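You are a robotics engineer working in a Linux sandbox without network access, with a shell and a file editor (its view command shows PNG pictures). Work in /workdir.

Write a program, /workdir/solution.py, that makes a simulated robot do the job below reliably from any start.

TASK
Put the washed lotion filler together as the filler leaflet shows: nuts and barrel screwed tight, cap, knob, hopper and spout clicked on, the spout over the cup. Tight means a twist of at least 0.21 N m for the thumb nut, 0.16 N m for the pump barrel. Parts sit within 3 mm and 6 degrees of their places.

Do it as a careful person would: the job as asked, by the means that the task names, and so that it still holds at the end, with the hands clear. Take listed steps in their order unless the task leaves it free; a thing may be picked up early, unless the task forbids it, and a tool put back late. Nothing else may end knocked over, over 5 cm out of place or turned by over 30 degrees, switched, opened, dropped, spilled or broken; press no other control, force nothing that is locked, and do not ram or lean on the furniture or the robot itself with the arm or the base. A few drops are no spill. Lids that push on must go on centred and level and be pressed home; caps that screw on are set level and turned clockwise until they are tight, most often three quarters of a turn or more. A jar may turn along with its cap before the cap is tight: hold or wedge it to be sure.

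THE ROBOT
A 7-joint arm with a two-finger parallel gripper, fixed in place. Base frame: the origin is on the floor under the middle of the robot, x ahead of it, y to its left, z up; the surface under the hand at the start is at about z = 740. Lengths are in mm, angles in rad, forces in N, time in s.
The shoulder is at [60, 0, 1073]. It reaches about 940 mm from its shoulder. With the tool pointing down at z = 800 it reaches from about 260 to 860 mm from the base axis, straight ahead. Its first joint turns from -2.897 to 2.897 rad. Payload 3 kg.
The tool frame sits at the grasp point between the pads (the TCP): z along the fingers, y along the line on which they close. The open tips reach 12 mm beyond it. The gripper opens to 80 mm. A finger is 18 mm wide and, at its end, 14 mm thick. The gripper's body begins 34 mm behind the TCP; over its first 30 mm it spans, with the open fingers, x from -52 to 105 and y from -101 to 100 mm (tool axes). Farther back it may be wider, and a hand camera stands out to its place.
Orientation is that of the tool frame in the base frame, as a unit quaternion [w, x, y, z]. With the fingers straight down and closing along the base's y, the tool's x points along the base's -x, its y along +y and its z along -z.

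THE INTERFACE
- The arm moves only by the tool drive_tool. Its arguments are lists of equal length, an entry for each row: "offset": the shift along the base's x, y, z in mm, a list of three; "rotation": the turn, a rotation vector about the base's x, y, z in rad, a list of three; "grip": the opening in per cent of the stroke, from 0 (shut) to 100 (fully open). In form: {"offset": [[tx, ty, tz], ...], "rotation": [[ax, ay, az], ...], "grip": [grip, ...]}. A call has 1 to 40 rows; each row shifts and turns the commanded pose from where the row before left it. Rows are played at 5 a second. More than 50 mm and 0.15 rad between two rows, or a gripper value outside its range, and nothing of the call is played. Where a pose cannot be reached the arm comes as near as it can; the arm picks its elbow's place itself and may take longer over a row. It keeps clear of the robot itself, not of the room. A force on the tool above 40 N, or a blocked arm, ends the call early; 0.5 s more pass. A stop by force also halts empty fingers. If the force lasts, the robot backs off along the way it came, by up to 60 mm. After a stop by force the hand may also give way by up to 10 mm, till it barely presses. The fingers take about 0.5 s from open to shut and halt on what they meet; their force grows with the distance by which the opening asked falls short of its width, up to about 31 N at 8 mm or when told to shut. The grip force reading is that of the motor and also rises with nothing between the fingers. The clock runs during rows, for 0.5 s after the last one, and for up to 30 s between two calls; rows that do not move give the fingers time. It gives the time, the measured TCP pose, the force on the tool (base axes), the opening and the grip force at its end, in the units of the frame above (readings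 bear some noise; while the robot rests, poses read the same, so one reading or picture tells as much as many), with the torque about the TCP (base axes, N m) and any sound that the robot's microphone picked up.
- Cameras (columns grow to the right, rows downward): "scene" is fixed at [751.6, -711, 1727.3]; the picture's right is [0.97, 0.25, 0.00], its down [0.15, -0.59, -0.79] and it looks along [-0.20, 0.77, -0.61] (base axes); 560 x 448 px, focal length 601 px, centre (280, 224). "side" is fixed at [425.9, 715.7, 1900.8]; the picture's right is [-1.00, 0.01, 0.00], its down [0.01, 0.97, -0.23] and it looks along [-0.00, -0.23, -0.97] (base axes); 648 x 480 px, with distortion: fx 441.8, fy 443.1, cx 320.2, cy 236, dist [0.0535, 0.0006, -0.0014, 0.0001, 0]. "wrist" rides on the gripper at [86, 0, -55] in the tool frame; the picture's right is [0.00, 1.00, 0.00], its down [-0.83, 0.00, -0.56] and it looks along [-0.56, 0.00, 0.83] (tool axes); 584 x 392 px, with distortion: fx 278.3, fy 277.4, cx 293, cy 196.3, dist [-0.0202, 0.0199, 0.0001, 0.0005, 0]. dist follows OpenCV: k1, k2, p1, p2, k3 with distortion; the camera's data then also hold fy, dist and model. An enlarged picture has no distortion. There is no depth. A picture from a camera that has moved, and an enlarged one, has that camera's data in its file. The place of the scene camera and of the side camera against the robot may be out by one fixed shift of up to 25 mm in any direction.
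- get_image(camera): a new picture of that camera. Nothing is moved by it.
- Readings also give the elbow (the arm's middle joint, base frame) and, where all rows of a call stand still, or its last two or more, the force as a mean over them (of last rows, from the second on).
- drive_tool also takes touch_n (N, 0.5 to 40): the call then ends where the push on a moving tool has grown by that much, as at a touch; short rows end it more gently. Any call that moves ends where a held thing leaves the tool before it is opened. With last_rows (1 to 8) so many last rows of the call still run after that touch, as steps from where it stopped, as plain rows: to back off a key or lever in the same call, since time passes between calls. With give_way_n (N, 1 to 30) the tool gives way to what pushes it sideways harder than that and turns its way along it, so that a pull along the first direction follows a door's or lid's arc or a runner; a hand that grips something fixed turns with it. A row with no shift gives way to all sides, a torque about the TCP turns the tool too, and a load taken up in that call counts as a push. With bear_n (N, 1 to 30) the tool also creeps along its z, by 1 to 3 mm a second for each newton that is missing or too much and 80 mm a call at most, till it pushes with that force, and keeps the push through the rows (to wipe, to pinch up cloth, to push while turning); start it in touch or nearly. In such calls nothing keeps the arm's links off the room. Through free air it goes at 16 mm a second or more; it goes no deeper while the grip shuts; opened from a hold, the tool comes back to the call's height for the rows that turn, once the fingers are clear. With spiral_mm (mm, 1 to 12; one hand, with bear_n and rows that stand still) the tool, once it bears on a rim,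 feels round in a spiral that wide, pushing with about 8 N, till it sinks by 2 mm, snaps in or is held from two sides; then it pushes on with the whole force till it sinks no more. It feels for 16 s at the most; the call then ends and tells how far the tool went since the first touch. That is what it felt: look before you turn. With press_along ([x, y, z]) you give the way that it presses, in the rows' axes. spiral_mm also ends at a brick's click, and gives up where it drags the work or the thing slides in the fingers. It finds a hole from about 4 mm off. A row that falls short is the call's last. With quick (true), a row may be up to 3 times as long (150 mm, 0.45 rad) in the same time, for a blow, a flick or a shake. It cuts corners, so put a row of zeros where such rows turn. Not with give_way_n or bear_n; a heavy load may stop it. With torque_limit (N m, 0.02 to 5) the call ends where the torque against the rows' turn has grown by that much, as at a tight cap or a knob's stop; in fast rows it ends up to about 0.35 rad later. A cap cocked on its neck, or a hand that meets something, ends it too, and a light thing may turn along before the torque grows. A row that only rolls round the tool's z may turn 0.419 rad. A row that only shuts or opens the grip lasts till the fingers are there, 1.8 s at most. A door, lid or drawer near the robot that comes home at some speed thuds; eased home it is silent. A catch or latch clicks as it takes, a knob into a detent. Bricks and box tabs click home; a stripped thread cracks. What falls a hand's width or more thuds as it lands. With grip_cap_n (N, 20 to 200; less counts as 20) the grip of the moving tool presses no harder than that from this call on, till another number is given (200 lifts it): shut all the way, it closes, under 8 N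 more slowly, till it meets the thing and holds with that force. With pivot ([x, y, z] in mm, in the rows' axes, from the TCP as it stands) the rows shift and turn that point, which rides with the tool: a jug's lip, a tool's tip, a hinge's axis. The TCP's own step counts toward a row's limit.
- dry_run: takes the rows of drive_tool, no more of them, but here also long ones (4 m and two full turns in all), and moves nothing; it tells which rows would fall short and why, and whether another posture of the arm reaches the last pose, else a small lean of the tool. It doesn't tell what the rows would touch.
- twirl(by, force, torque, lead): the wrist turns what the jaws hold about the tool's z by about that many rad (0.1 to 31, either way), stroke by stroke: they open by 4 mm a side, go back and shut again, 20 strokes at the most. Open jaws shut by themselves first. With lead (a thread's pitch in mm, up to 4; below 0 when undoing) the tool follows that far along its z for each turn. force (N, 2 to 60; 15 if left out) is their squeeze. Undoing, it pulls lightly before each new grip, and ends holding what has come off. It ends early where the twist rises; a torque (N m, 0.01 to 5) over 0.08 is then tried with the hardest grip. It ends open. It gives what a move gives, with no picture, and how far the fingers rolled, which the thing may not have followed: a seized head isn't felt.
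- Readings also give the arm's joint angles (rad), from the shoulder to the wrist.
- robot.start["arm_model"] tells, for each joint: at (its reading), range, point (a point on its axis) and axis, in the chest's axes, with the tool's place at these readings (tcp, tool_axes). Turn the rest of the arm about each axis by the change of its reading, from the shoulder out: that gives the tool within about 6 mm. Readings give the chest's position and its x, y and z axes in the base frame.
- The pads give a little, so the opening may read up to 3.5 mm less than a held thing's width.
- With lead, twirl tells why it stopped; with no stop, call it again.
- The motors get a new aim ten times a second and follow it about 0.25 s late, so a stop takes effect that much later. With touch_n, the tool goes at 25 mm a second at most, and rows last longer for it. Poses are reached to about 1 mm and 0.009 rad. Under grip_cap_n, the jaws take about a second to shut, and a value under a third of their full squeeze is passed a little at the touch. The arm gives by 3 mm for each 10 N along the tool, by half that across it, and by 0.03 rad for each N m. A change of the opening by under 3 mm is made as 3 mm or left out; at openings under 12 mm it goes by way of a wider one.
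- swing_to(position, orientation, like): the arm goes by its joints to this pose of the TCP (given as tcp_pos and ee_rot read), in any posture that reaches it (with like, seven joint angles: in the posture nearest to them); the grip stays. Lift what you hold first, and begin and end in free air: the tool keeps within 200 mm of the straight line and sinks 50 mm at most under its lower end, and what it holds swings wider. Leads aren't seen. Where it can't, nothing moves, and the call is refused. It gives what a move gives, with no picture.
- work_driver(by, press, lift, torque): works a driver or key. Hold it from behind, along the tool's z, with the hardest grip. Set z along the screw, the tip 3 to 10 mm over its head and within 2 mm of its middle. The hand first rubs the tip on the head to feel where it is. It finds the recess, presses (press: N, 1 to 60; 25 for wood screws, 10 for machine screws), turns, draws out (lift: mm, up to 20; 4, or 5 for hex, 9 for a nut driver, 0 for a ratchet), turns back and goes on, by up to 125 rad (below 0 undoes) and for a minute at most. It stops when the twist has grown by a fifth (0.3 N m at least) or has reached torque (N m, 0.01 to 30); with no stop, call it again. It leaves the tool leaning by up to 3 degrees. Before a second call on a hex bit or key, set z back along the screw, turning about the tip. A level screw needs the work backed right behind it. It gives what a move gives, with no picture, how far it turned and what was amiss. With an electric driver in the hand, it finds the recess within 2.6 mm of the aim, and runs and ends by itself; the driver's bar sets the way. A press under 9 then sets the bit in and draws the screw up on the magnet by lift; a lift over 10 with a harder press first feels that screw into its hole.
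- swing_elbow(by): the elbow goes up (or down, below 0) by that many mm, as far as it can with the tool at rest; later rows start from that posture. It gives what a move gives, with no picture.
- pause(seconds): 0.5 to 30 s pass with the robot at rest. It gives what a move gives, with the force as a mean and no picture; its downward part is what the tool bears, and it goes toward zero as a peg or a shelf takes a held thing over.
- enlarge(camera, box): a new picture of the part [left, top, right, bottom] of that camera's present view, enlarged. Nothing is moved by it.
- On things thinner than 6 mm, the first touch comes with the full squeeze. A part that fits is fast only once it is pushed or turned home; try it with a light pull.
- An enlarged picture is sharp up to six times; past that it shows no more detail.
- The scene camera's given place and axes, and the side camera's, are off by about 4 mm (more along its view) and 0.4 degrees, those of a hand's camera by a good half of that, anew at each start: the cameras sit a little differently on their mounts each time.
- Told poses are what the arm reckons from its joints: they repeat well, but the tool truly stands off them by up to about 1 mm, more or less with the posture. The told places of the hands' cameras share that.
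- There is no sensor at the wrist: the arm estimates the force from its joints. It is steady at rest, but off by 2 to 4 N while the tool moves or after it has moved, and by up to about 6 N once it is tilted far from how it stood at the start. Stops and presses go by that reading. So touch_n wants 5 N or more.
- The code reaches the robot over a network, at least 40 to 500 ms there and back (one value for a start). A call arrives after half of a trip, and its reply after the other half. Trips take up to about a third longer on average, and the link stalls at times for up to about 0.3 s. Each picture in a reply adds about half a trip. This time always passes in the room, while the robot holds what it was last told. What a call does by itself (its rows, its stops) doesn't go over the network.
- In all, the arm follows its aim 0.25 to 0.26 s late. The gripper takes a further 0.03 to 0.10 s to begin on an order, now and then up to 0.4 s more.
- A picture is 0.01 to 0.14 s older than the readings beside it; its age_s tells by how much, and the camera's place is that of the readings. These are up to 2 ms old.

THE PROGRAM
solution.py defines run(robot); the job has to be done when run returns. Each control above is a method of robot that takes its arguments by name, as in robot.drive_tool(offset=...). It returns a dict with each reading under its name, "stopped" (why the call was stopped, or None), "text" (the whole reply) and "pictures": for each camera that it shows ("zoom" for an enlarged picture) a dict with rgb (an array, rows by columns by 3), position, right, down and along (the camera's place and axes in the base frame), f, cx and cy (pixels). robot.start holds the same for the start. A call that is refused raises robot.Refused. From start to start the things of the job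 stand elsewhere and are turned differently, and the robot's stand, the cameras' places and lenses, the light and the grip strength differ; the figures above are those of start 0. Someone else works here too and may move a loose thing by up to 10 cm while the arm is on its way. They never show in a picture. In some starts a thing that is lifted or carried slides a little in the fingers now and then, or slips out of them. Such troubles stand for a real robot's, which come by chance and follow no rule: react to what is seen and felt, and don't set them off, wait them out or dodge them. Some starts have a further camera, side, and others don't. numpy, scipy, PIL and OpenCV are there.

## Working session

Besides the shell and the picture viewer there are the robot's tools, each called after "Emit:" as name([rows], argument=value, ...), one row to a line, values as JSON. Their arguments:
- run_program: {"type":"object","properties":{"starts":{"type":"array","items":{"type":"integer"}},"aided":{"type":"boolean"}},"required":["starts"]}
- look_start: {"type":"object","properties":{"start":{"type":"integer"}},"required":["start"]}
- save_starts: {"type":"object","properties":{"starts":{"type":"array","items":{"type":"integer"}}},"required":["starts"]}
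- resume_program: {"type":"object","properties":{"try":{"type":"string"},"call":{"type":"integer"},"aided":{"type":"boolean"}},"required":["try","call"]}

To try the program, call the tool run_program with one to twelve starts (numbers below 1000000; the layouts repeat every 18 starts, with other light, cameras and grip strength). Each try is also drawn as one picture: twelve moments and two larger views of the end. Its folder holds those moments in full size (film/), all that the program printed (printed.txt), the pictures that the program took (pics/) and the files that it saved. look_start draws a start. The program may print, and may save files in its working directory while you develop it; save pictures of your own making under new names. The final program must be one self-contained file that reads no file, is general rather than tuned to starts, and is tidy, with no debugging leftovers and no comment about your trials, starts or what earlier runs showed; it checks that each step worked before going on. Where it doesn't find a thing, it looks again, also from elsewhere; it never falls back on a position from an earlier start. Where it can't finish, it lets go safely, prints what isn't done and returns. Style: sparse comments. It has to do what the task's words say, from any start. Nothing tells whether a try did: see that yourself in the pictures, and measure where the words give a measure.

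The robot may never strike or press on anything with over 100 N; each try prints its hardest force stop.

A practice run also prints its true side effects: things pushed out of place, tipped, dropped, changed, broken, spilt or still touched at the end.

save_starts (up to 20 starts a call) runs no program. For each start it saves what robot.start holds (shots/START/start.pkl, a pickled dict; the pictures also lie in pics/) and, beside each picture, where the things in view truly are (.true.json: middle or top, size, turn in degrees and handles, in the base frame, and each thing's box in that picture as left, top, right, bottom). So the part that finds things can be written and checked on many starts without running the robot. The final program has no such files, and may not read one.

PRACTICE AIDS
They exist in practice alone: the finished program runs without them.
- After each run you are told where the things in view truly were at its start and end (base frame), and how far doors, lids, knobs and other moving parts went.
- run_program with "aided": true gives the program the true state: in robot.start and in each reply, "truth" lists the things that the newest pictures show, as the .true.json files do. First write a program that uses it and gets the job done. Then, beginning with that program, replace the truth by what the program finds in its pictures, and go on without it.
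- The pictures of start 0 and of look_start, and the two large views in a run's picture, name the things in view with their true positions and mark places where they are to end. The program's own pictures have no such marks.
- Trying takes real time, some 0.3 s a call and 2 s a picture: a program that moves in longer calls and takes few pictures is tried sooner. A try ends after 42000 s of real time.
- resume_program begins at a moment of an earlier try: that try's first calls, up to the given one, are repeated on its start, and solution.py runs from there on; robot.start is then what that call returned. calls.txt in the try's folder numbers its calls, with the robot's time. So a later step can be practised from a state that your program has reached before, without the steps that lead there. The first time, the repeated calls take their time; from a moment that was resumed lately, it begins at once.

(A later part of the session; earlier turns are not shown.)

Emit:
run_program(starts=[108,109,110,111,113,114,115,117,120,122,124,125], aided=true)

```text
start 108: the program ran to its end; ended at 1821 s after 837 calls; force stops 0; side effects: none; picture: runs/041_start108/film.png
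truly, at the start (base frame, mm): filler base middle [361.0, 452.0, 777.0], turned -46.0 degrees; valve block middle [213.0, 739.0, 759.0], turned -45.0 degrees; check valve middle [-35.0, 633.0, 759.0], turned 179.0 degrees; check valve middle [46.0, 601.0, 759.0], turned 134.0 degrees; gasket middle [103.0, 629.0, 755.0], turned -45.0 degrees; port cover middle [158.0, 684.0, 766.0], turned -45.0 degrees; piston middle [576.0, 221.0, 812.0], turned -45.0 degrees; dose collar middle [602.0, 112.0, 753.0], turned -135.0 degrees; drip cup middle [415.0, 220.0, 756.0], turned -117.0 degrees; hopper lid middle [501.0, 309.0, 760.0], turned -5.0 degrees; thumb nut middle [74.0, 553.0, 753.0], turned -45.0 degrees; thumb nut middle [213.0, 385.0, 748.0], turned -146.0 degrees; pump barrel middle [647.0, 292.0, 792.0], turned -45.0 degrees; barrel cap middle [498.0, 143.0, 754.0], turned -45.0 degrees; plunger knob middle [534.0, 97.0, 758.0], turned 118.0 degrees; spout middle [657.0, 210.0, 754.0], turned 82.0 degrees
truly, at the end (base frame, mm): filler base middle [360.0, 451.0, 777.0], turned -46.0 degrees; valve block middle [389.0, 478.0, 765.0], turned -46.0 degrees; check valve middle [428.0, 439.0, 777.0], turned 169.0 degrees; check valve middle [351.0, 518.0, 777.0], turned 121.0 degrees; gasket middle [389.0, 478.0, 781.0], turned -46.0 degrees; port cover middle [389.0, 478.0, 796.0], turned -46.0 degrees; piston middle [389.0, 478.0, 872.0], turned -15.0 degrees; dose collar middle [389.0, 478.0, 902.0], turned 175.0 degrees; drip cup middle [374.0, 387.0, 762.0], turned -95.0 degrees; hopper lid middle [350.0, 517.0, 911.0], turned -26.0 degrees; thumb nut middle [320.0, 551.0, 801.0], turned -67.0 degrees; thumb nut middle [458.0, 407.0, 801.0], turned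 137.0 degrees; pump barrel middle [389.0, 478.0, 841.0], turned 18.0 degrees; barrel cap middle [389.0, 478.0, 885.0], turned 34.0 degrees; plunger knob middle [389.0, 478.0, 939.0], turned 159.0 degrees; spout middle [402.0, 414.0, 827.0], turned -46.0 degrees
[419] cap: the cap slipped out of the fingers
[744] lid: the lid slipped out of the fingers
end 837 calls 1821 s, cpu 112

start 109: the program ran to its end; ended at 3552 s after 1581 calls; force stops 0; side effects: none; picture: runs/041_start109/film.png
truly, at the start (base frame, mm): filler base middle [340.0, 535.0, 777.0], turned -162.0 degrees; valve block middle [198.0, 810.0, 759.0], turned -54.0 degrees; check valve middle [-16.0, 746.0, 759.0], turned -96.0 degrees; check valve middle [-8.0, 701.0, 759.0], turned -54.0 degrees; gasket middle [72.0, 718.0, 755.0], turned -54.0 degrees; port cover middle [111.0, 787.0, 766.0], turned 117.0 degrees; piston middle [538.0, 329.0, 812.0], turned -45.0 degrees; dose collar middle [537.0, 243.0, 753.0], turned -168.0 degrees; drip cup middle [401.0, 303.0, 756.0], turned 139.0 degrees; hopper lid middle [448.0, 375.0, 760.0], turned 155.0 degrees; thumb nut middle [32.0, 646.0, 753.0], turned -54.0 degrees; thumb nut middle [87.0, 573.0, 753.0], turned -107.0 degrees; pump barrel middle [571.0, 379.0, 764.0], turned 53.0 degrees; barrel cap middle [460.0, 251.0, 754.0], turned -45.0 degrees; plunger knob middle [603.0, 325.0, 758.0], turned 132.0 degrees; spout middle [643.0, 288.0, 754.0], turned -145.0 degrees
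truly, at the end (base frame, mm): filler base middle [340.0, 534.0, 777.0], turned -163.0 degrees; valve block middle [352.0, 497.0, 765.0], turned -163.0 degrees; check valve middle [404.0, 513.0, 777.0], turned 127.0 degrees; check valve middle [299.0, 480.0, 777.0], turned -94.0 degrees; gasket middle [351.0, 496.0, 781.0], turned -163.0 degrees; port cover middle [351.0, 496.0, 796.0], turned -163.0 degrees; piston middle [351.0, 496.0, 872.0], turned -12.0 degrees; dose collar middle [350.0, 495.0, 902.0], turned -66.0 degrees; drip cup middle [278.0, 552.0, 762.0], turned -147.0 degrees; hopper lid middle [403.0, 512.0, 911.0], turned 144.0 degrees; thumb nut middle [447.0, 525.0, 801.0], turned -158.0 degrees; thumb nut middle [256.0, 467.0, 801.0], turned 145.0 degrees; pump barrel middle [351.0, 496.0, 841.0], turned 161.0 degrees; barrel cap middle [351.0, 496.0, 885.0], turned -9.0 degrees; plunger knob middle [351.0, 496.0, 939.0], turned -133.0 degrees; spout middle [288.0, 513.0, 827.0], turned -163.0 degrees
[65] valve 1: the valve 1 is not where it was
[121] valve 1: the valve 1 slipped out of the fingers
[265] gasket: the gasket slipped out of the fingers
[301] gasket: there is no hold on the gasket
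[335] gasket: there is no hold on the gasket
[370] gasket: there is no hold on the gasket
[404] gasket: there is no hold on the gasket
[439] gasket: there is no hold on the gasket
[627] nut 2: the nut 2 slipped out of the fingers
[684] nut 2: the nut 2 slipped out of the fingers
[762] nut 2: the nut 2 is not to be seen
[841] nut 2: the nut 2 is not to be seen
[1269] cup: the cup slipped out of the fingers
[1376] spout: the spout slipped out of the fingers
end 1581 calls 3552 s, cpu 363

start 110: the program ran to its end; ended at 2409 s after 1046 calls; force stops 0; side effects: none; picture: runs/041_start110/film.png
truly, at the start (base frame, mm): filler base middle [336.0, 392.0, 777.0], turned -47.0 degrees; valve block middle [257.0, 763.0, 759.0], turned -45.0 degrees; check valve middle [-6.0, 670.0, 759.0], turned -50.0 degrees; check valve middle [90.0, 626.0, 759.0], turned 47.0 degrees; gasket middle [146.0, 653.0, 755.0], turned -45.0 degrees; port cover middle [202.0, 708.0, 766.0], turned -45.0 degrees; piston middle [609.0, 258.0, 812.0], turned -45.0 degrees; dose collar middle [631.0, 185.0, 753.0], turned 137.0 degrees; drip cup middle [452.0, 252.0, 756.0], turned -71.0 degrees; hopper lid middle [540.0, 320.0, 760.0], turned -45.0 degrees; thumb nut middle [129.0, 554.0, 753.0], turned -164.0 degrees; thumb nut middle [207.0, 492.0, 751.0], turned 56.0 degrees; pump barrel middle [672.0, 334.0, 764.0], turned 67.0 degrees; barrel cap middle [543.0, 148.0, 754.0], turned 76.0 degrees; plunger knob middle [620.0, 127.0, 758.0], turned -168.0 degrees; spout middle [708.0, 283.0, 754.0], turned -179.0 degrees
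truly, at the end (base frame, mm): filler base middle [334.0, 391.0, 777.0], turned -46.0 degrees; valve block middle [363.0, 419.0, 765.0], turned -46.0 degrees; check valve middle [401.0, 380.0, 777.0], turned -77.0 degrees; check valve middle [325.0, 459.0, 777.0], turned 125.0 degrees; gasket middle [362.0, 420.0, 781.0], turned -46.0 degrees; port cover middle [362.0, 419.0, 796.0], turned -46.0 degrees; piston middle [362.0, 419.0, 872.0], turned -11.0 degrees; dose collar middle [362.0, 419.0, 902.0], turned -175.0 degrees; drip cup middle [347.0, 327.0, 762.0], turned -10.0 degrees; hopper lid middle [325.0, 459.0, 911.0], turned -116.0 degrees; thumb nut middle [293.0, 491.0, 801.0], turned -173.0 degrees; thumb nut middle [432.0, 347.0, 801.0], turned -79.0 degrees; pump barrel middle [362.0, 419.0, 841.0], turned 15.0 degrees; barrel cap middle [362.0, 419.0, 885.0], turned 65.0 degrees; plunger knob middle [362.0, 419.0, 939.0], turned -115.0 degrees; spout middle [376.0, 355.0, 827.0], turned -45.0 degrees
[47] block: the block slipped out of the fingers
[124] valve 1: the valve 1 slipped out of the fingers
[357] nut 1: the nut 1 is not where it was
[789] cup: the cup slipped out of the fingers
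[966] hopper: the hopper slipped out of the fingers
end 1046 calls 2409 s, cpu 173

start 111: the program ran to its end; ended at 2303 s after 978 calls; force stops 0; side effects: none; picture: runs/041_start111/film.png
truly, at the start (base frame, mm): filler base middle [405.0, 477.0, 777.0], turned -43.0 degrees; valve block middle [232.0, 771.0, 759.0], turned -45.0 degrees; check valve middle [9.0, 682.0, 759.0], turned 59.0 degrees; check valve middle [45.0, 633.0, 759.0], turned -45.0 degrees; gasket middle [122.0, 661.0, 755.0], turned -45.0 degrees; port cover middle [174.0, 732.0, 766.0], turned 137.0 degrees; piston middle [609.0, 258.0, 812.0], turned -45.0 degrees; dose collar middle [666.0, 165.0, 753.0], turned 88.0 degrees; drip cup middle [455.0, 251.0, 756.0], turned 57.0 degrees; hopper lid middle [540.0, 344.0, 760.0], turned 137.0 degrees; thumb nut middle [91.0, 611.0, 753.0], turned 120.0 degrees; thumb nut middle [250.0, 426.0, 748.0], turned -25.0 degrees; pump barrel middle [696.0, 281.0, 764.0], turned 47.0 degrees; barrel cap middle [531.0, 180.0, 754.0], turned -45.0 degrees; plunger knob middle [623.0, 135.0, 758.0], turned 25.0 degrees; spout middle [750.0, 225.0, 752.0], turned -151.0 degrees
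truly, at the end (base frame, mm): filler base middle [406.0, 476.0, 777.0], turned -43.0 degrees; valve block middle [433.0, 505.0, 765.0], turned -43.0 degrees; check valve middle [474.0, 468.0, 777.0], turned 39.0 degrees; check valve middle [393.0, 543.0, 777.0], turned -90.0 degrees; gasket middle [432.0, 505.0, 781.0], turned -43.0 degrees; port cover middle [433.0, 505.0, 796.0], turned -43.0 degrees; piston middle [433.0, 506.0, 872.0], turned -22.0 degrees; dose collar middle [433.0, 505.0, 902.0], turned 49.0 degrees; drip cup middle [423.0, 413.0, 762.0], turned 91.0 degrees; hopper lid middle [393.0, 543.0, 911.0], turned 67.0 degrees; thumb nut middle [359.0, 573.0, 801.0], turned 114.0 degrees; thumb nut middle [506.0, 438.0, 801.0], turned -101.0 degrees; pump barrel middle [433.0, 505.0, 841.0], turned -102.0 degrees; barrel cap middle [433.0, 505.0, 885.0], turned 23.0 degrees; plunger knob middle [433.0, 506.0, 939.0], turned 68.0 degrees; spout middle [450.0, 443.0, 827.0], turned -42.0 degrees
[155] gasket: the gasket does not sit in its place
[339] nut 2: the nut 2 slipped out of the fingers
[505] barrel: the barrel is not where it was
[859] hopper: the hopper slipped out of the fingers
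end 978 calls 2303 s, cpu 143

start 113: the program ran to its end; ended at 832 s after 384 calls; force stops 0; side effects: none; picture: runs/041_start113/film.png
truly, at the start (base frame, mm): filler base middle [567.0, 163.0, 777.0], turned -95.0 degrees; valve block middle [669.0, 482.0, 759.0], turned -85.0 degrees; check valve middle [435.0, 553.0, 759.0], turned -99.0 degrees; check valve middle [437.0, 498.0, 759.0], turned -85.0 degrees; gasket middle [513.0, 470.0, 755.0], turned -85.0 degrees; port cover middle [591.0, 476.0, 766.0], turned -85.0 degrees; piston middle [563.0, -148.0, 812.0], turned -90.0 degrees; dose collar middle [579.0, -202.0, 753.0], turned 3.0 degrees; drip cup middle [453.0, -56.0, 756.0], turned -90.0 degrees; hopper lid middle [535.0, -36.0, 760.0], turned -50.0 degrees; thumb nut middle [442.0, 430.0, 753.0], turned -85.0 degrees; thumb nut middle [430.0, 216.0, 748.0], turned 104.0 degrees; pump barrel middle [666.0, -177.0, 764.0], turned -160.0 degrees; barrel cap middle [453.0, -198.0, 754.0], turned 52.0 degrees; plunger knob middle [523.0, -230.0, 758.0], turned -1.0 degrees; spout middle [660.0, -294.0, 755.0], turned -107.0 degrees
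truly, at the end (base frame, mm): filler base middle [567.0, 163.0, 777.0], turned -95.0 degrees; valve block middle [607.0, 160.0, 765.0], turned -95.0 degrees; check valve middle [611.0, 216.0, 777.0], turned -131.0 degrees; check valve middle [601.0, 106.0, 777.0], turned -109.0 degrees; gasket middle [607.0, 160.0, 781.0], turned -95.0 degrees; port cover middle [653.0, 105.0, 764.0], turned -95.0 degrees; piston middle [563.0, -148.0, 812.0], turned -90.0 degrees; dose collar middle [579.0, -202.0, 753.0], turned 3.0 degrees; drip cup middle [453.0, -56.0, 756.0], turned -90.0 degrees; hopper lid middle [535.0, -36.0, 760.0], turned -50.0 degrees; thumb nut middle [442.0, 430.0, 753.0], turned -85.0 degrees; thumb nut middle [430.0, 216.0, 748.0], turned 104.0 degrees; pump barrel middle [666.0, -177.0, 764.0], turned -161.0 degrees; barrel cap middle [453.0, -198.0, 754.0], turned 52.0 degrees; plunger knob middle [523.0, -230.0, 758.0], turned -1.0 degrees; spout middle [660.0, -294.0, 755.0], turned -107.0 degrees
[177] cover: the cover slipped out of the fingers
[212] cover: there is no hold on the cover
[246] cover: there is no hold on the cover
[280] cover: there is no hold on the cover
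[314] cover: there is no hold on the cover
[348] cover: there is no hold on the cover
[382] cover: there is no hold on the cover
[382] Stopped: gave up on the cover. Not done: cover, nut 1, nut 2, barrel, piston, cap, collar, knob, cup, spout, hopper, lid.
end 384 calls 832 s, cpu 125

start 114: the program ran to its end; ended at 2492 s after 952 calls; force stops 1, the hardest at 56 N; side effects: none; picture: runs/041_start114/film.png
truly, at the start (base frame, mm): filler base middle [511.0, 204.0, 777.0], turned 37.0 degrees; valve block middle [678.0, 540.0, 759.0], turned -83.0 degrees; check valve middle [440.0, 586.0, 759.0], turned -179.0 degrees; check valve middle [424.0, 530.0, 759.0], turned 165.0 degrees; gasket middle [523.0, 522.0, 755.0], turned -83.0 degrees; port cover middle [601.0, 531.0, 766.0], turned -83.0 degrees; piston middle [563.0, -98.0, 812.0], turned -90.0 degrees; dose collar middle [586.0, -215.0, 753.0], turned 38.0 degrees; drip cup middle [453.0, -6.0, 756.0], turned -90.0 degrees; hopper lid middle [558.0, -6.0, 760.0], turned -90.0 degrees; thumb nut middle [454.0, 479.0, 753.0], turned -83.0 degrees; thumb nut middle [469.0, 391.0, 753.0], turned 103.0 degrees; pump barrel middle [641.0, -89.0, 764.0], turned 36.0 degrees; barrel cap middle [453.0, -98.0, 754.0], turned -90.0 degrees; plunger knob middle [456.0, -229.0, 758.0], turned -91.0 degrees; spout middle [627.0, -161.0, 754.0], turned -180.0 degrees
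truly, at the end (base frame, mm): filler base middle [510.0, 204.0, 777.0], turned 37.0 degrees; valve block middle [486.0, 237.0, 765.0], turned 37.0 degrees; check valve middle [442.0, 204.0, 777.0], turned 147.0 degrees; check valve middle [530.0, 269.0, 777.0], turned 144.0 degrees; gasket middle [486.0, 236.0, 781.0], turned -143.0 degrees; port cover middle [485.0, 236.0, 796.0], turned 37.0 degrees; piston middle [485.0, 236.0, 872.0], turned -57.0 degrees; dose collar middle [485.0, 236.0, 902.0], turned 23.0 degrees; drip cup middle [575.0, 210.0, 762.0], turned -146.0 degrees; hopper lid middle [442.0, 203.0, 911.0], turned -68.0 degrees; thumb nut middle [406.0, 176.0, 801.0], turned -137.0 degrees; thumb nut middle [566.0, 297.0, 801.0], turned 39.0 degrees; pump barrel middle [485.0, 236.0, 841.0], turned 134.0 degrees; barrel cap middle [485.0, 236.0, 885.0], turned 164.0 degrees; plunger knob middle [485.0, 236.0, 939.0], turned -10.0 degrees; spout middle [550.0, 242.0, 827.0], turned 37.0 degrees
[262] nut 2: the nut 2 slipped out of the fingers
[426] barrel: the barrel slipped out of the fingers
[552] cap: the cap slipped out of the fingers
[746] spout: the spout slipped out of the fingers
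[917] lid: the lid slipped out of the fingers
end 952 calls 2492 s, cpu 168

start 115: the program ran to its end; ended at 2072 s after 829 calls; force stops 0; side effects: none; picture: runs/041_start115/film.png
truly, at the start (base frame, mm): filler base middle [369.0, 516.0, 777.0], turned -52.0 degrees; valve block middle [214.0, 801.0, 759.0], turned -50.0 degrees; check valve middle [-3.0, 738.0, 759.0], turned -51.0 degrees; check valve middle [1.0, 665.0, 759.0], turned -109.0 degrees; gasket middle [95.0, 699.0, 755.0], turned -50.0 degrees; port cover middle [155.0, 750.0, 766.0], turned -50.0 degrees; piston middle [589.0, 274.0, 812.0], turned -47.0 degrees; dose collar middle [627.0, 183.0, 753.0], turned -47.0 degrees; drip cup middle [454.0, 260.0, 756.0], turned -132.0 degrees; hopper lid middle [522.0, 337.0, 760.0], turned -47.0 degrees; thumb nut middle [61.0, 626.0, 753.0], turned -50.0 degrees; thumb nut middle [181.0, 498.0, 748.0], turned 104.0 degrees; pump barrel middle [644.0, 327.0, 764.0], turned 72.0 degrees; barrel cap middle [509.0, 198.0, 754.0], turned -47.0 degrees; plunger knob middle [611.0, 133.0, 758.0], turned -67.0 degrees; spout middle [689.0, 217.0, 754.0], turned -169.0 degrees
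truly, at the end (base frame, mm): filler base middle [369.0, 516.0, 777.0], turned -52.0 degrees; valve block middle [401.0, 539.0, 765.0], turned -53.0 degrees; check valve middle [434.0, 496.0, 777.0], turned -86.0 degrees; check valve middle [367.0, 584.0, 777.0], turned -151.0 degrees; gasket middle [401.0, 539.0, 781.0], turned -53.0 degrees; port cover middle [400.0, 540.0, 796.0], turned -52.0 degrees; piston middle [400.0, 540.0, 872.0], turned -13.0 degrees; dose collar middle [400.0, 540.0, 902.0], turned -103.0 degrees; drip cup middle [454.0, 260.0, 756.0], turned -132.0 degrees; hopper lid middle [522.0, 337.0, 760.0], turned -47.0 degrees; thumb nut middle [339.0, 619.0, 801.0], turned -69.0 degrees; thumb nut middle [461.0, 461.0, 801.0], turned 76.0 degrees; pump barrel middle [400.0, 540.0, 841.0], turned 176.0 degrees; barrel cap middle [400.0, 540.0, 885.0], turned -6.0 degrees; plunger knob middle [384.0, 453.0, 767.0], turned -99.0 degrees; spout middle [689.0, 217.0, 754.0], turned -169.0 degrees
[67] valve 1: the valve 1 is not where it was
[180] gasket: the gasket slipped out of the fingers
[587] knob: the knob slipped out of the fingers
[627] knob: there is no hold on the knob
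[667] knob: there is no hold on the knob
[707] knob: there is no hold on the knob
[747] knob: there is no hold on the knob
[787] knob: there is no hold on the knob
[827] knob: there is no hold on the knob
[827] Stopped: gave up on the knob. Not done: knob, cup, spout, hopper, lid.
end 829 calls 2072 s, cpu 174

start 117: the program ran to its end; ended at 2083 s after 942 calls; force stops 0; side effects: none; picture: runs/041_start117/film.png
truly, at the start (base frame, mm): filler base middle [381.0, 485.0, 777.0], turned -135.0 degrees; valve block middle [243.0, 850.0, 759.0], turned -42.0 degrees; check valve middle [19.0, 752.0, 759.0], turned 72.0 degrees; check valve middle [65.0, 701.0, 759.0], turned -42.0 degrees; gasket middle [139.0, 734.0, 755.0], turned -42.0 degrees; port cover middle [191.0, 792.0, 766.0], turned -42.0 degrees; piston middle [604.0, 339.0, 812.0], turned -44.0 degrees; dose collar middle [631.0, 268.0, 753.0], turned 35.0 degrees; drip cup middle [461.0, 324.0, 756.0], turned -44.0 degrees; hopper lid middle [559.0, 390.0, 760.0], turned -11.0 degrees; thumb nut middle [116.0, 656.0, 753.0], turned -42.0 degrees; thumb nut middle [322.0, 648.0, 748.0], turned 22.0 degrees; pump barrel middle [692.0, 361.0, 764.0], turned 46.0 degrees; barrel cap middle [527.0, 260.0, 754.0], turned -44.0 degrees; plunger knob middle [607.0, 177.0, 758.0], turned -24.0 degrees; spout middle [676.0, 300.0, 754.0], turned 137.0 degrees
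truly, at the end (base frame, mm): filler base middle [382.0, 485.0, 777.0], turned -136.0 degrees; valve block middle [410.0, 456.0, 765.0], turned 44.0 degrees; check valve middle [371.0, 418.0, 777.0], turned 32.0 degrees; gasket middle [410.0, 456.0, 781.0], turned -136.0 degrees; port cover middle [409.0, 456.0, 796.0], turned -136.0 degrees; piston middle [410.0, 456.0, 872.0], turned -19.0 degrees; dose collar middle [410.0, 456.0, 902.0], turned 73.0 degrees; drip cup middle [317.0, 471.0, 762.0], turned -166.0 degrees; hopper lid middle [450.0, 495.0, 911.0], turned 8.0 degrees; thumb nut middle [338.0, 386.0, 801.0], turned -96.0 degrees; thumb nut middle [481.0, 526.0, 801.0], turned -36.0 degrees; pump barrel middle [409.0, 456.0, 841.0], turned 5.0 degrees; barrel cap middle [409.0, 456.0, 885.0], turned -2.0 degrees; plunger knob middle [410.0, 456.0, 939.0], turned 17.0 degrees; spout middle [347.0, 444.0, 827.0], turned -138.0 degrees; hopper middle [449.0, 494.0, 848.0], turned -15.0 degrees
[110] valve 1: the valve 1 slipped out of the fingers
[200] valve 2: the valve 2 slipped out of the fingers
[725] cup: the cup slipped out of the fingers
end 942 calls 2083 s, cpu 118

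start 120: the program ran to its end; ended at 2630 s after 1137 calls; force stops 0; side effects: none; picture: runs/041_start120/film.png
truly, at the start (base frame, mm): filler base middle [297.0, 454.0, 777.0], turned -44.0 degrees; valve block middle [210.0, 777.0, 759.0], turned -48.0 degrees; check valve middle [-28.0, 699.0, 759.0], turned -48.0 degrees; check valve middle [-3.0, 646.0, 759.0], turned 122.0 degrees; gasket middle [93.0, 673.0, 755.0], turned -48.0 degrees; port cover middle [152.0, 725.0, 766.0], turned -48.0 degrees; piston middle [556.0, 251.0, 812.0], turned -45.0 degrees; dose collar middle [628.0, 161.0, 753.0], turned 176.0 degrees; drip cup middle [425.0, 208.0, 756.0], turned 46.0 degrees; hopper lid middle [486.0, 275.0, 760.0], turned 50.0 degrees; thumb nut middle [31.0, 596.0, 753.0], turned 112.0 degrees; thumb nut middle [86.0, 522.0, 754.0], turned -152.0 degrees; pump barrel middle [592.0, 301.0, 764.0], turned -173.0 degrees; barrel cap middle [479.0, 173.0, 754.0], turned -45.0 degrees; plunger knob middle [559.0, 168.0, 758.0], turned 172.0 degrees; spout middle [671.0, 234.0, 778.0], turned -45.0 degrees
truly, at the end (base frame, mm): filler base middle [297.0, 453.0, 777.0], turned -44.0 degrees; valve block middle [325.0, 482.0, 765.0], turned -45.0 degrees; check valve middle [285.0, 521.0, 777.0], turned -71.0 degrees; check valve middle [363.0, 444.0, 777.0], turned 109.0 degrees; gasket middle [324.0, 482.0, 781.0], turned -44.0 degrees; port cover middle [324.0, 482.0, 796.0], turned -45.0 degrees; piston middle [324.0, 482.0, 872.0], turned -18.0 degrees; dose collar middle [325.0, 481.0, 902.0], turned 143.0 degrees; drip cup middle [311.0, 389.0, 762.0], turned 79.0 degrees; hopper lid middle [285.0, 521.0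, 911.0], turned 124.0 degrees; thumb nut middle [396.0, 412.0, 801.0], turned -58.0 degrees; thumb nut middle [253.0, 552.0, 801.0], turned 150.0 degrees; pump barrel middle [324.0, 482.0, 841.0], turned 5.0 degrees; barrel cap middle [324.0, 482.0, 885.0], turned 26.0 degrees; plunger knob middle [324.0, 482.0, 939.0], turned -140.0 degrees; spout middle [339.0, 419.0, 827.0], turned -45.0 degrees
[46] block: the block slipped out of the fingers
[93] block: the block slipped out of the fingers
[365] nut 2: the nut 2 slipped out of the fingers
[796] spout: the spout does not go in
[968] hopper: the arm stopped on its way: stopped in row 26: the force on the tool changed by as much as was asked; the commanded pose now lies on the row's line, as far along as the tool got
[973] hopper: the arm stopped on its way: stopped in row 11: the force on the tool changed by as much as was asked; the commanded pose now lies on the row's line, as far along as the tool got
[975] hopper: the arm did not get where it was to go
end 1137 calls 2630 s, cpu 161

start 122: the program ran to its end; ended at 3297 s after 1256 calls; force stops 0; side effects: none; picture: runs/041_start122/film.png
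truly, at the start (base frame, mm): filler base middle [337.0, 481.0, 777.0], turned -46.0 degrees; valve block middle [171.0, 774.0, 759.0], turned -43.0 degrees; check valve middle [-59.0, 675.0, 759.0], turned -43.0 degrees; check valve middle [-1.0, 609.0, 759.0], turned -152.0 degrees; gasket middle [65.0, 660.0, 755.0], turned -43.0 degrees; port cover middle [118.0, 717.0, 766.0], turned -43.0 degrees; piston middle [548.0, 253.0, 812.0], turned -43.0 degrees; dose collar middle [568.0, 196.0, 753.0], turned 145.0 degrees; drip cup middle [401.0, 219.0, 756.0], turned -85.0 degrees; hopper lid middle [497.0, 336.0, 760.0], turned 140.0 degrees; thumb nut middle [32.0, 546.0, 754.0], turned -133.0 degrees; thumb nut middle [153.0, 444.0, 748.0], turned -137.0 degrees; pump barrel middle [639.0, 304.0, 764.0], turned -165.0 degrees; barrel cap middle [473.0, 173.0, 754.0], turned -43.0 degrees; plunger knob middle [540.0, 156.0, 758.0], turned 108.0 degrees; spout middle [663.0, 240.0, 778.0], turned -43.0 degrees
truly, at the end (base frame, mm): filler base middle [338.0, 480.0, 777.0], turned -46.0 degrees; valve block middle [367.0, 508.0, 765.0], turned -46.0 degrees; check valve middle [329.0, 548.0, 777.0], turned -71.0 degrees; check valve middle [405.0, 468.0, 777.0], turned -176.0 degrees; gasket middle [366.0, 508.0, 781.0], turned -46.0 degrees; port cover middle [367.0, 507.0, 796.0], turned -46.0 degrees; piston middle [367.0, 507.0, 872.0], turned -16.0 degrees; dose collar middle [367.0, 508.0, 902.0], turned -147.0 degrees; drip cup middle [351.0, 416.0, 762.0], turned -66.0 degrees; hopper lid middle [497.0, 336.0, 760.0], turned 140.0 degrees; thumb nut middle [436.0, 436.0, 801.0], turned 74.0 degrees; thumb nut middle [297.0, 580.0, 801.0],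 turned -167.0 degrees; pump barrel middle [367.0, 507.0, 841.0], turned 4.0 degrees; barrel cap middle [367.0, 507.0, 885.0], turned 9.0 degrees; plunger knob middle [367.0, 507.0, 939.0], turned -175.0 degrees; spout middle [393.0, 461.0, 799.0], turned -137.0 degrees
[484] cap: the fingers shut to 0 mm on the cap
[584] collar: the collar slipped out of the fingers
[718] cup: the cup slipped out of the fingers
[798] spout: the spout slipped out of the fingers
[892] spout: the fingers met something beside the spout
[964] spout: the fingers met something beside the spout
[1036] spout: the fingers met something beside the spout
[1107] spout: the fingers met something beside the spout
[1181] spout: the fingers met something beside the spout
[1252] spout: the fingers met something beside the spout
[1252] Stopped: gave up on the spout. Not done: spout, hopper, lid.
end 1256 calls 3297 s, cpu 653

start 124: the program ran to its end; ended at 2084 s after 936 calls; force stops 0; side effects: none; picture: runs/041_start124/film.png
truly, at the start (base frame, mm): filler base middle [345.0, 492.0, 777.0], turned -55.0 degrees; valve block middle [156.0, 772.0, 759.0], turned -40.0 degrees; check valve middle [-68.0, 658.0, 759.0], turned -40.0 degrees; check valve middle [-2.0, 628.0, 759.0], turned -44.0 degrees; gasket middle [57.0, 652.0, 755.0], turned -40.0 degrees; port cover middle [106.0, 712.0, 766.0], turned -40.0 degrees; piston middle [538.0, 258.0, 812.0], turned -45.0 degrees; dose collar middle [514.0, 158.0, 753.0], turned 24.0 degrees; drip cup middle [395.0, 245.0, 756.0], turned -45.0 degrees; hopper lid middle [494.0, 333.0, 760.0], turned -144.0 degrees; thumb nut middle [36.0, 573.0, 753.0], turned -40.0 degrees; thumb nut middle [187.0, 439.0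, 748.0], turned -176.0 degrees; pump barrel middle [595.0, 310.0, 764.0], turned -100.0 degrees; barrel cap middle [460.0, 180.0, 754.0], turned -45.0 degrees; plunger knob middle [536.0, 88.0, 758.0], turned 141.0 degrees; spout middle [641.0, 176.0, 752.0], turned -163.0 degrees
truly, at the end (base frame, mm): filler base middle [344.0, 491.0, 777.0], turned -55.0 degrees; valve block middle [378.0, 515.0, 765.0], turned -55.0 degrees; check valve middle [347.0, 560.0, 777.0], turned -74.0 degrees; check valve middle [409.0, 470.0, 777.0], turned -62.0 degrees; gasket middle [377.0, 513.0, 781.0], turned -55.0 degrees; port cover middle [378.0, 514.0, 796.0], turned -55.0 degrees; piston middle [378.0, 513.0, 872.0], turned -3.0 degrees; dose collar middle [378.0, 513.0, 902.0], turned 63.0 degrees; drip cup middle [347.0, 427.0, 762.0], turned -40.0 degrees; hopper lid middle [347.0, 559.0, 911.0], turned 131.0 degrees; thumb nut middle [320.0, 596.0, 801.0], turned -73.0 degrees; thumb nut middle [434.0, 432.0, 801.0], turned 90.0 degrees; pump barrel middle [378.0, 514.0, 841.0], turned -25.0 degrees; barrel cap middle [378.0, 514.0, 885.0], turned 37.0 degrees; plunger knob middle [378.0, 513.0, 939.0], turned -160.0 degrees; spout middle [381.0, 449.0, 827.0], turned -55.0 degrees
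[175] cover: the cover slipped out of the fingers
[458] barrel: the arm stopped on its way: the held thing left the tool
[701] cup: the cup slipped out of the fingers
end 936 calls 2084 s, cpu 111

start 125: the program ran to its end; ended at 2526 s after 1038 calls; force stops 1, the hardest at 40 N; side effects: none; picture: runs/041_start125/film.png
truly, at the start (base frame, mm): filler base middle [306.0, 524.0, 777.0], turned -132.0 degrees; valve block middle [240.0, 812.0, 759.0], turned -57.0 degrees; check valve middle [-28.0, 768.0, 759.0], turned -23.0 degrees; check valve middle [28.0, 716.0, 759.0], turned -57.0 degrees; gasket middle [109.0, 728.0, 755.0], turned -57.0 degrees; port cover middle [174.0, 770.0, 766.0], turned -57.0 degrees; piston middle [538.0, 329.0, 812.0], turned -45.0 degrees; dose collar middle [564.0, 223.0, 753.0], turned -33.0 degrees; drip cup middle [395.0, 316.0, 756.0], turned -45.0 degrees; hopper lid middle [457.0, 371.0, 760.0], turned 127.0 degrees; thumb nut middle [65.0, 659.0, 753.0], turned -57.0 degrees; thumb nut middle [67.0, 606.0, 753.0], turned 31.0 degrees; pump barrel middle [615.0, 372.0, 764.0], turned -143.0 degrees; barrel cap middle [473.0, 238.0, 754.0], turned 24.0 degrees; plunger knob middle [525.0, 186.0, 758.0], turned -45.0 degrees; spout middle [687.0, 283.0, 752.0], turned -144.0 degrees
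truly, at the end (base frame, mm): filler base middle [306.0, 524.0, 777.0], turned -133.0 degrees; valve block middle [335.0, 497.0, 765.0], turned -133.0 degrees; check valve middle [372.0, 537.0, 777.0], turned 39.0 degrees; check valve middle [298.0, 457.0, 777.0], turned -82.0 degrees; gasket middle [335.0, 496.0, 781.0], turned -133.0 degrees; port cover middle [335.0, 497.0, 796.0], turned -133.0 degrees; piston middle [335.0, 497.0, 872.0], turned -19.0 degrees; dose collar middle [335.0, 497.0, 902.0], turned 19.0 degrees; drip cup middle [243.0, 507.0, 762.0], turned -109.0 degrees; hopper lid middle [373.0, 537.0, 911.0], turned 162.0 degrees; thumb nut middle [403.0, 570.0, 801.0], turned -97.0 degrees; thumb nut middle [267.0, 423.0, 801.0], turned 41.0 degrees; pump barrel middle [335.0, 497.0, 841.0], turned -17.0 degrees; barrel cap middle [335.0, 497.0, 885.0], turned 73.0 degrees; plunger knob middle [335.0, 497.0, 939.0], turned 3.0 degrees; spout middle [273.0, 480.0, 827.0], turned -132.0 degrees
[77] valve 1: the valve 1 slipped out of the fingers
[686] spout: the spout slipped out of the fingers
[877] hopper: the hopper slipped out of the fingers
end 1038 calls 2526 s, cpu 192
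```

```bash
cd /workdir && ls && wc -l src/*.py && ls runs | tail -30
```

```text
dev
mont.py
old
pics
runs
shots
solution.py
src
start0
tab.py
   102 src/00_head.py
   155 src/10_shape.py
   132 src/20_parts.py
   204 src/30_fit.py
   111 src/35_find.py
   233 src/40_arm.py
   195 src/50_scene.py
   360 src/60_plan.py
   408 src/70_work.py
   188 src/80_job.py
  2088 total
038_start116
038_start117
038_start120
038_start124
039_start108
039_start109
039_start110
039_start111
039_start112
039_start113
039_start114
039_start115
039_start116
039_start120
039_start124
039_start125
040_start112
040_start116
041_start108
041_start109
041_start110
041_start111
041_start113
041_start114
041_start115
041_start117
041_start120
041_start122
041_start124
041_start125
```

```bash
cd /workdir && cat src/80_job.py
```

```text
# ---------------------------------------------------------------- the job

class Step:
    """A step of the leaflet. A thread is its pitch and the twist to reach; a push, the height and opening to press at."""

    def __init__(self, name, target, offset, rise, rest=0.0, fall=False, thread=None, push=None, click=False):
        self.name, self.thread, self.push, self.click = name, thread, push, click
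        self.seat = Site(pose(offset), target, rise, rest, fall, press=bool(push) and not fall)
        self.loose = rest if thread else 0.0


STEPS = [
    Step("block", "base", (0, ROW_Y, PLATE), 65),
    Step("valve 1", "block", (-PORT_X, 0, 12), 16),
    Step("valve 2", "block", (PORT_X, 0, 12), 16),
    Step("gasket", "base", (0, ROW_Y, 39), 37, 7, fall=True),
    Step("cover", "base", (0, ROW_Y, 43.1), 33),
    Step("nut 1", "base", (-STUD_X, ROW_Y, 53.4), 22, 7.2, thread=(1.25, 0.3)),
    Step("nut 2", "base", (STUD_X, ROW_Y, 53.4), 22, 7.2, thread=(1.25, 0.3)),
    Step("barrel", "cover", (0, 0, 10.4), 12.5, 6, thread=(3.0, 0.25)),
    Step("piston", "barrel", (0, 0, 11.6), 84),
    Step("cap", "piston", (0, 0, 71), 64, 16, fall=True, push=(18, 16), click=True),
    Step("collar", "piston", (0, 0, 89), 46),
    Step("knob", "piston", (0, 0, 120.8), 14.5, 1.2, push=(27, 0), click=True),
    Step("cup", "base", (*RING, PLATE), 6),
    Step("spout", "cover", (PORT_X, 0, 10.4), 16.5, 1.3, push=(33, 12), click=True),
    Step("hopper", "cover", (-PORT_X, 0, 10.4), 12.5, 1.3, push=(110, 44), click=True),
    Step("lid", "hopper", (0, 0, 103), 7.5, push=(30, 0)),
]
# Each new survey looks from places that are shifted by so many degrees.
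SHIFTS = (0, 6, -6, 3, -3, 0)


class Job(Worker):
    clicks_due = 0

    def get_ready(self):
        self.calibrate()
        for shift in SHIFTS[:3]:
            self.survey(shift)
            missing = [name for name in PARTS if name not in self.scene.places]
            if not missing:
                return self.scene.furnish()
        raise Failed(f"not to be seen: {', '.join(missing)}")

    def carry(self, name, first, site, last):
        """Take a part to a site and leave it in the fingers there; tells False if it has to be planned anew."""
        if not self.take(name, first):
            return False
        self.move([shifted(self.arm.aim, EZ * 35)], 40.0)
        self.weigh_up()
        self.set_down(site, last)
        return True

    def make_room(self, name, sites):
        """Put aside one loose part that is in the hand's way at one of the sites; tells whether there was one."""
        movable = [step.name for step in STEPS if step.name in self.scene.places and step.name not in self.scene.built]
        for site in sites:
            for other in self.planner.obstacles(name, site, [part for part in movable if part not in STRIPS]):
                merit, move = self.planner.next_move(other, None)
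                if merit > 0.02:
                    if self.carry(other, *move):
                        self.let_go()
                    return True
        return False

    def bring(self, step):
        """Take the part to its seat, by way of other places where it needs a new hold."""
        name, arm = step.name, self.arm
        for _ in range(9):
            if name not in self.scene.places:
                raise Failed(f"the {name} is not to be seen")
            if arm.astray > 15:
                self.stand_clear()
            merit, move = self.planner.next_move(name, step.seat)
            if merit < 0.04 and self.make_room(name, [Site(self.scene.places[name]), step.seat]):
                continue
            if merit < 0.08 and name in STRIPS and self.drag_near(name):
                continue
            if not move:
                raise Failed(f"there is no hold on the {name}")
            if self.carry(name, *move):
                _, site, grasp = move
                if site is not step.seat:
                    self.let_go()
                    if site.to_go < np.inf:
                        self.examine(name, [shape_of(name).rested(self.scene.places[name], TRAY)])
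                    continue
                if site.press and grasp.hold.can_press and (arm.clicks < self.clicks_due or not step.click):
                    self.press(27 if step.click else 12)
                return self.let_go()
        raise Failed(f"the {name} cannot be brought to its seat")

    def sits(self, step, height=0.0, views=None):
        """Whether the part is seen to sit at that height over its seat."""
        name, scene, shape = step.name, self.scene, shape_of(step.name)
        views = views or [self.picture(apply(step.seat.at(scene, height), shape.skin))]
        droop, most = (0.05, 0.12) if name == "spout" else (0.04, (0.05, 0.022)) if name in STRIPS else (0.01, 0.08)
        for doubtful in (False, True):
            if doubtful:
                scene.follow_base(views)
            seat = step.seat.at(scene, height)
            fit = fit_shape(shape, seat, views, (1, 1, 2, droop, droop, 0.03), scene.others(name, *FIXTURES), centre=seat[:3, 3])
            off = inv(seat) @ fit.T
            turn = rotvec(off[:3, :3])
            log('  confirm', name, off[:3, 3], np.degrees(turn), f'score {fit.score:.2f} seen {fit.seen:.2f}'); record('fit', name, fit.T, views); tell(kind_of(name))  #dev
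            miss = np.linalg.norm(off[:3, 3])
            if fit.score > 0.5 and miss < (3.5 if doubtful else 2.2) and np.linalg.norm(turn[:2] / most) < 1 and abs(turn[2]) < 0.065:
                scene.places[name] = pose([*fit.T[:2, 3], seat[2, 3]], seat[:3, :3])
                return True
        return False

    def click_home(self, step, pops):
        """Press the part until it clicks; after a pop, also the earlier ones that may have come loose."""
        for done in [step, step] + STEPS[:STEPS.index(step)][::-1]:
            if done.push and self.arm.clicks < self.clicks_due and (done is step or self.arm.pops > pops):
                self.push_home(done.name, done.seat, *done.push)

    def install(self, step):
        name, seat, scene, pops = step.name, step.seat, self.scene, self.arm.pops
        if name not in scene.built:
            self.bring(step)
            if not self.sits(step, step.loose):
                raise Failed(f"the {name} does not sit in its place")
            scene.built.append(name)
        if step.thread:
            self.screw_tight(name, seat, *step.thread)
        elif self.arm.clicks < self.clicks_due:
            self.click_home(step, pops)
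        else:
            return
        if not self.sits(step) or (step.click and self.arm.clicks < self.clicks_due):
            if step.click:
                scene.built.remove(name)
            raise Failed(f"the {name} is not home")

    def recover(self, step, shift):
        """Put down what is in the fingers, look the table over again, and see how the parts in doubt lie."""
        name, scene = step.name, self.scene
        self.arm.unload()
        if self.holding():
            self.put_back()
        self.stand_clear()
        leads = self.survey(shift)
        own = leads.pop(name, [scene.places.get(name)])
        for other, poses in leads.items():
            if other not in ("base", *FIXTURES):
                self.examine(other, poses)
        if name not in scene.built:
            seat, last = step.seat.at(scene, step.loose), scene.last.get(name, *own[:1])
            seats = [seat] if np.linalg.norm((last - seat)[:2, 3]) < 100 else []
            views = self.examine(name, own[:1] + seats + own[1:3] + [shape_of(name).rested(last, scene.floor(last[:3, 3]))])
            if views and np.linalg.norm((scene.places[name] - seat)[:3, 3]) < 4 and self.sits(step, step.loose, views):
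                scene.built.append(name)

    def carry_out(self, step):
        self.clicks_due = self.arm.clicks + step.click
        for shift in (None, *SHIFTS):
            try:
                if shift is not None:
                    self.recover(step, shift)
                return self.install(step)
            except Failed as why:
                print(f"{step.name}: {why}")
                if ONCE: raise  #dev
        raise Failed(f"gave up on the {step.name}")

    def withdraw(self):
        """End with the fingers empty and clear of everything."""
        self.arm.unload()
        for action in (self.put_back, self.put_down_here):
            with contextlib.suppress(Failed):
                if self.holding():
                    action()
        with contextlib.suppress(Failed):
            self.stand_clear()


def run(robot):
    job, left = Job(robot), list(STEPS)
    try:
        job.get_ready()
        while left:
            job.carry_out(left[0])
            left.pop(0)
    except Failed as why:
        print(f"Stopped: {why}. Not done: {', '.join(step.name for step in left)}.")
    job.withdraw()
```

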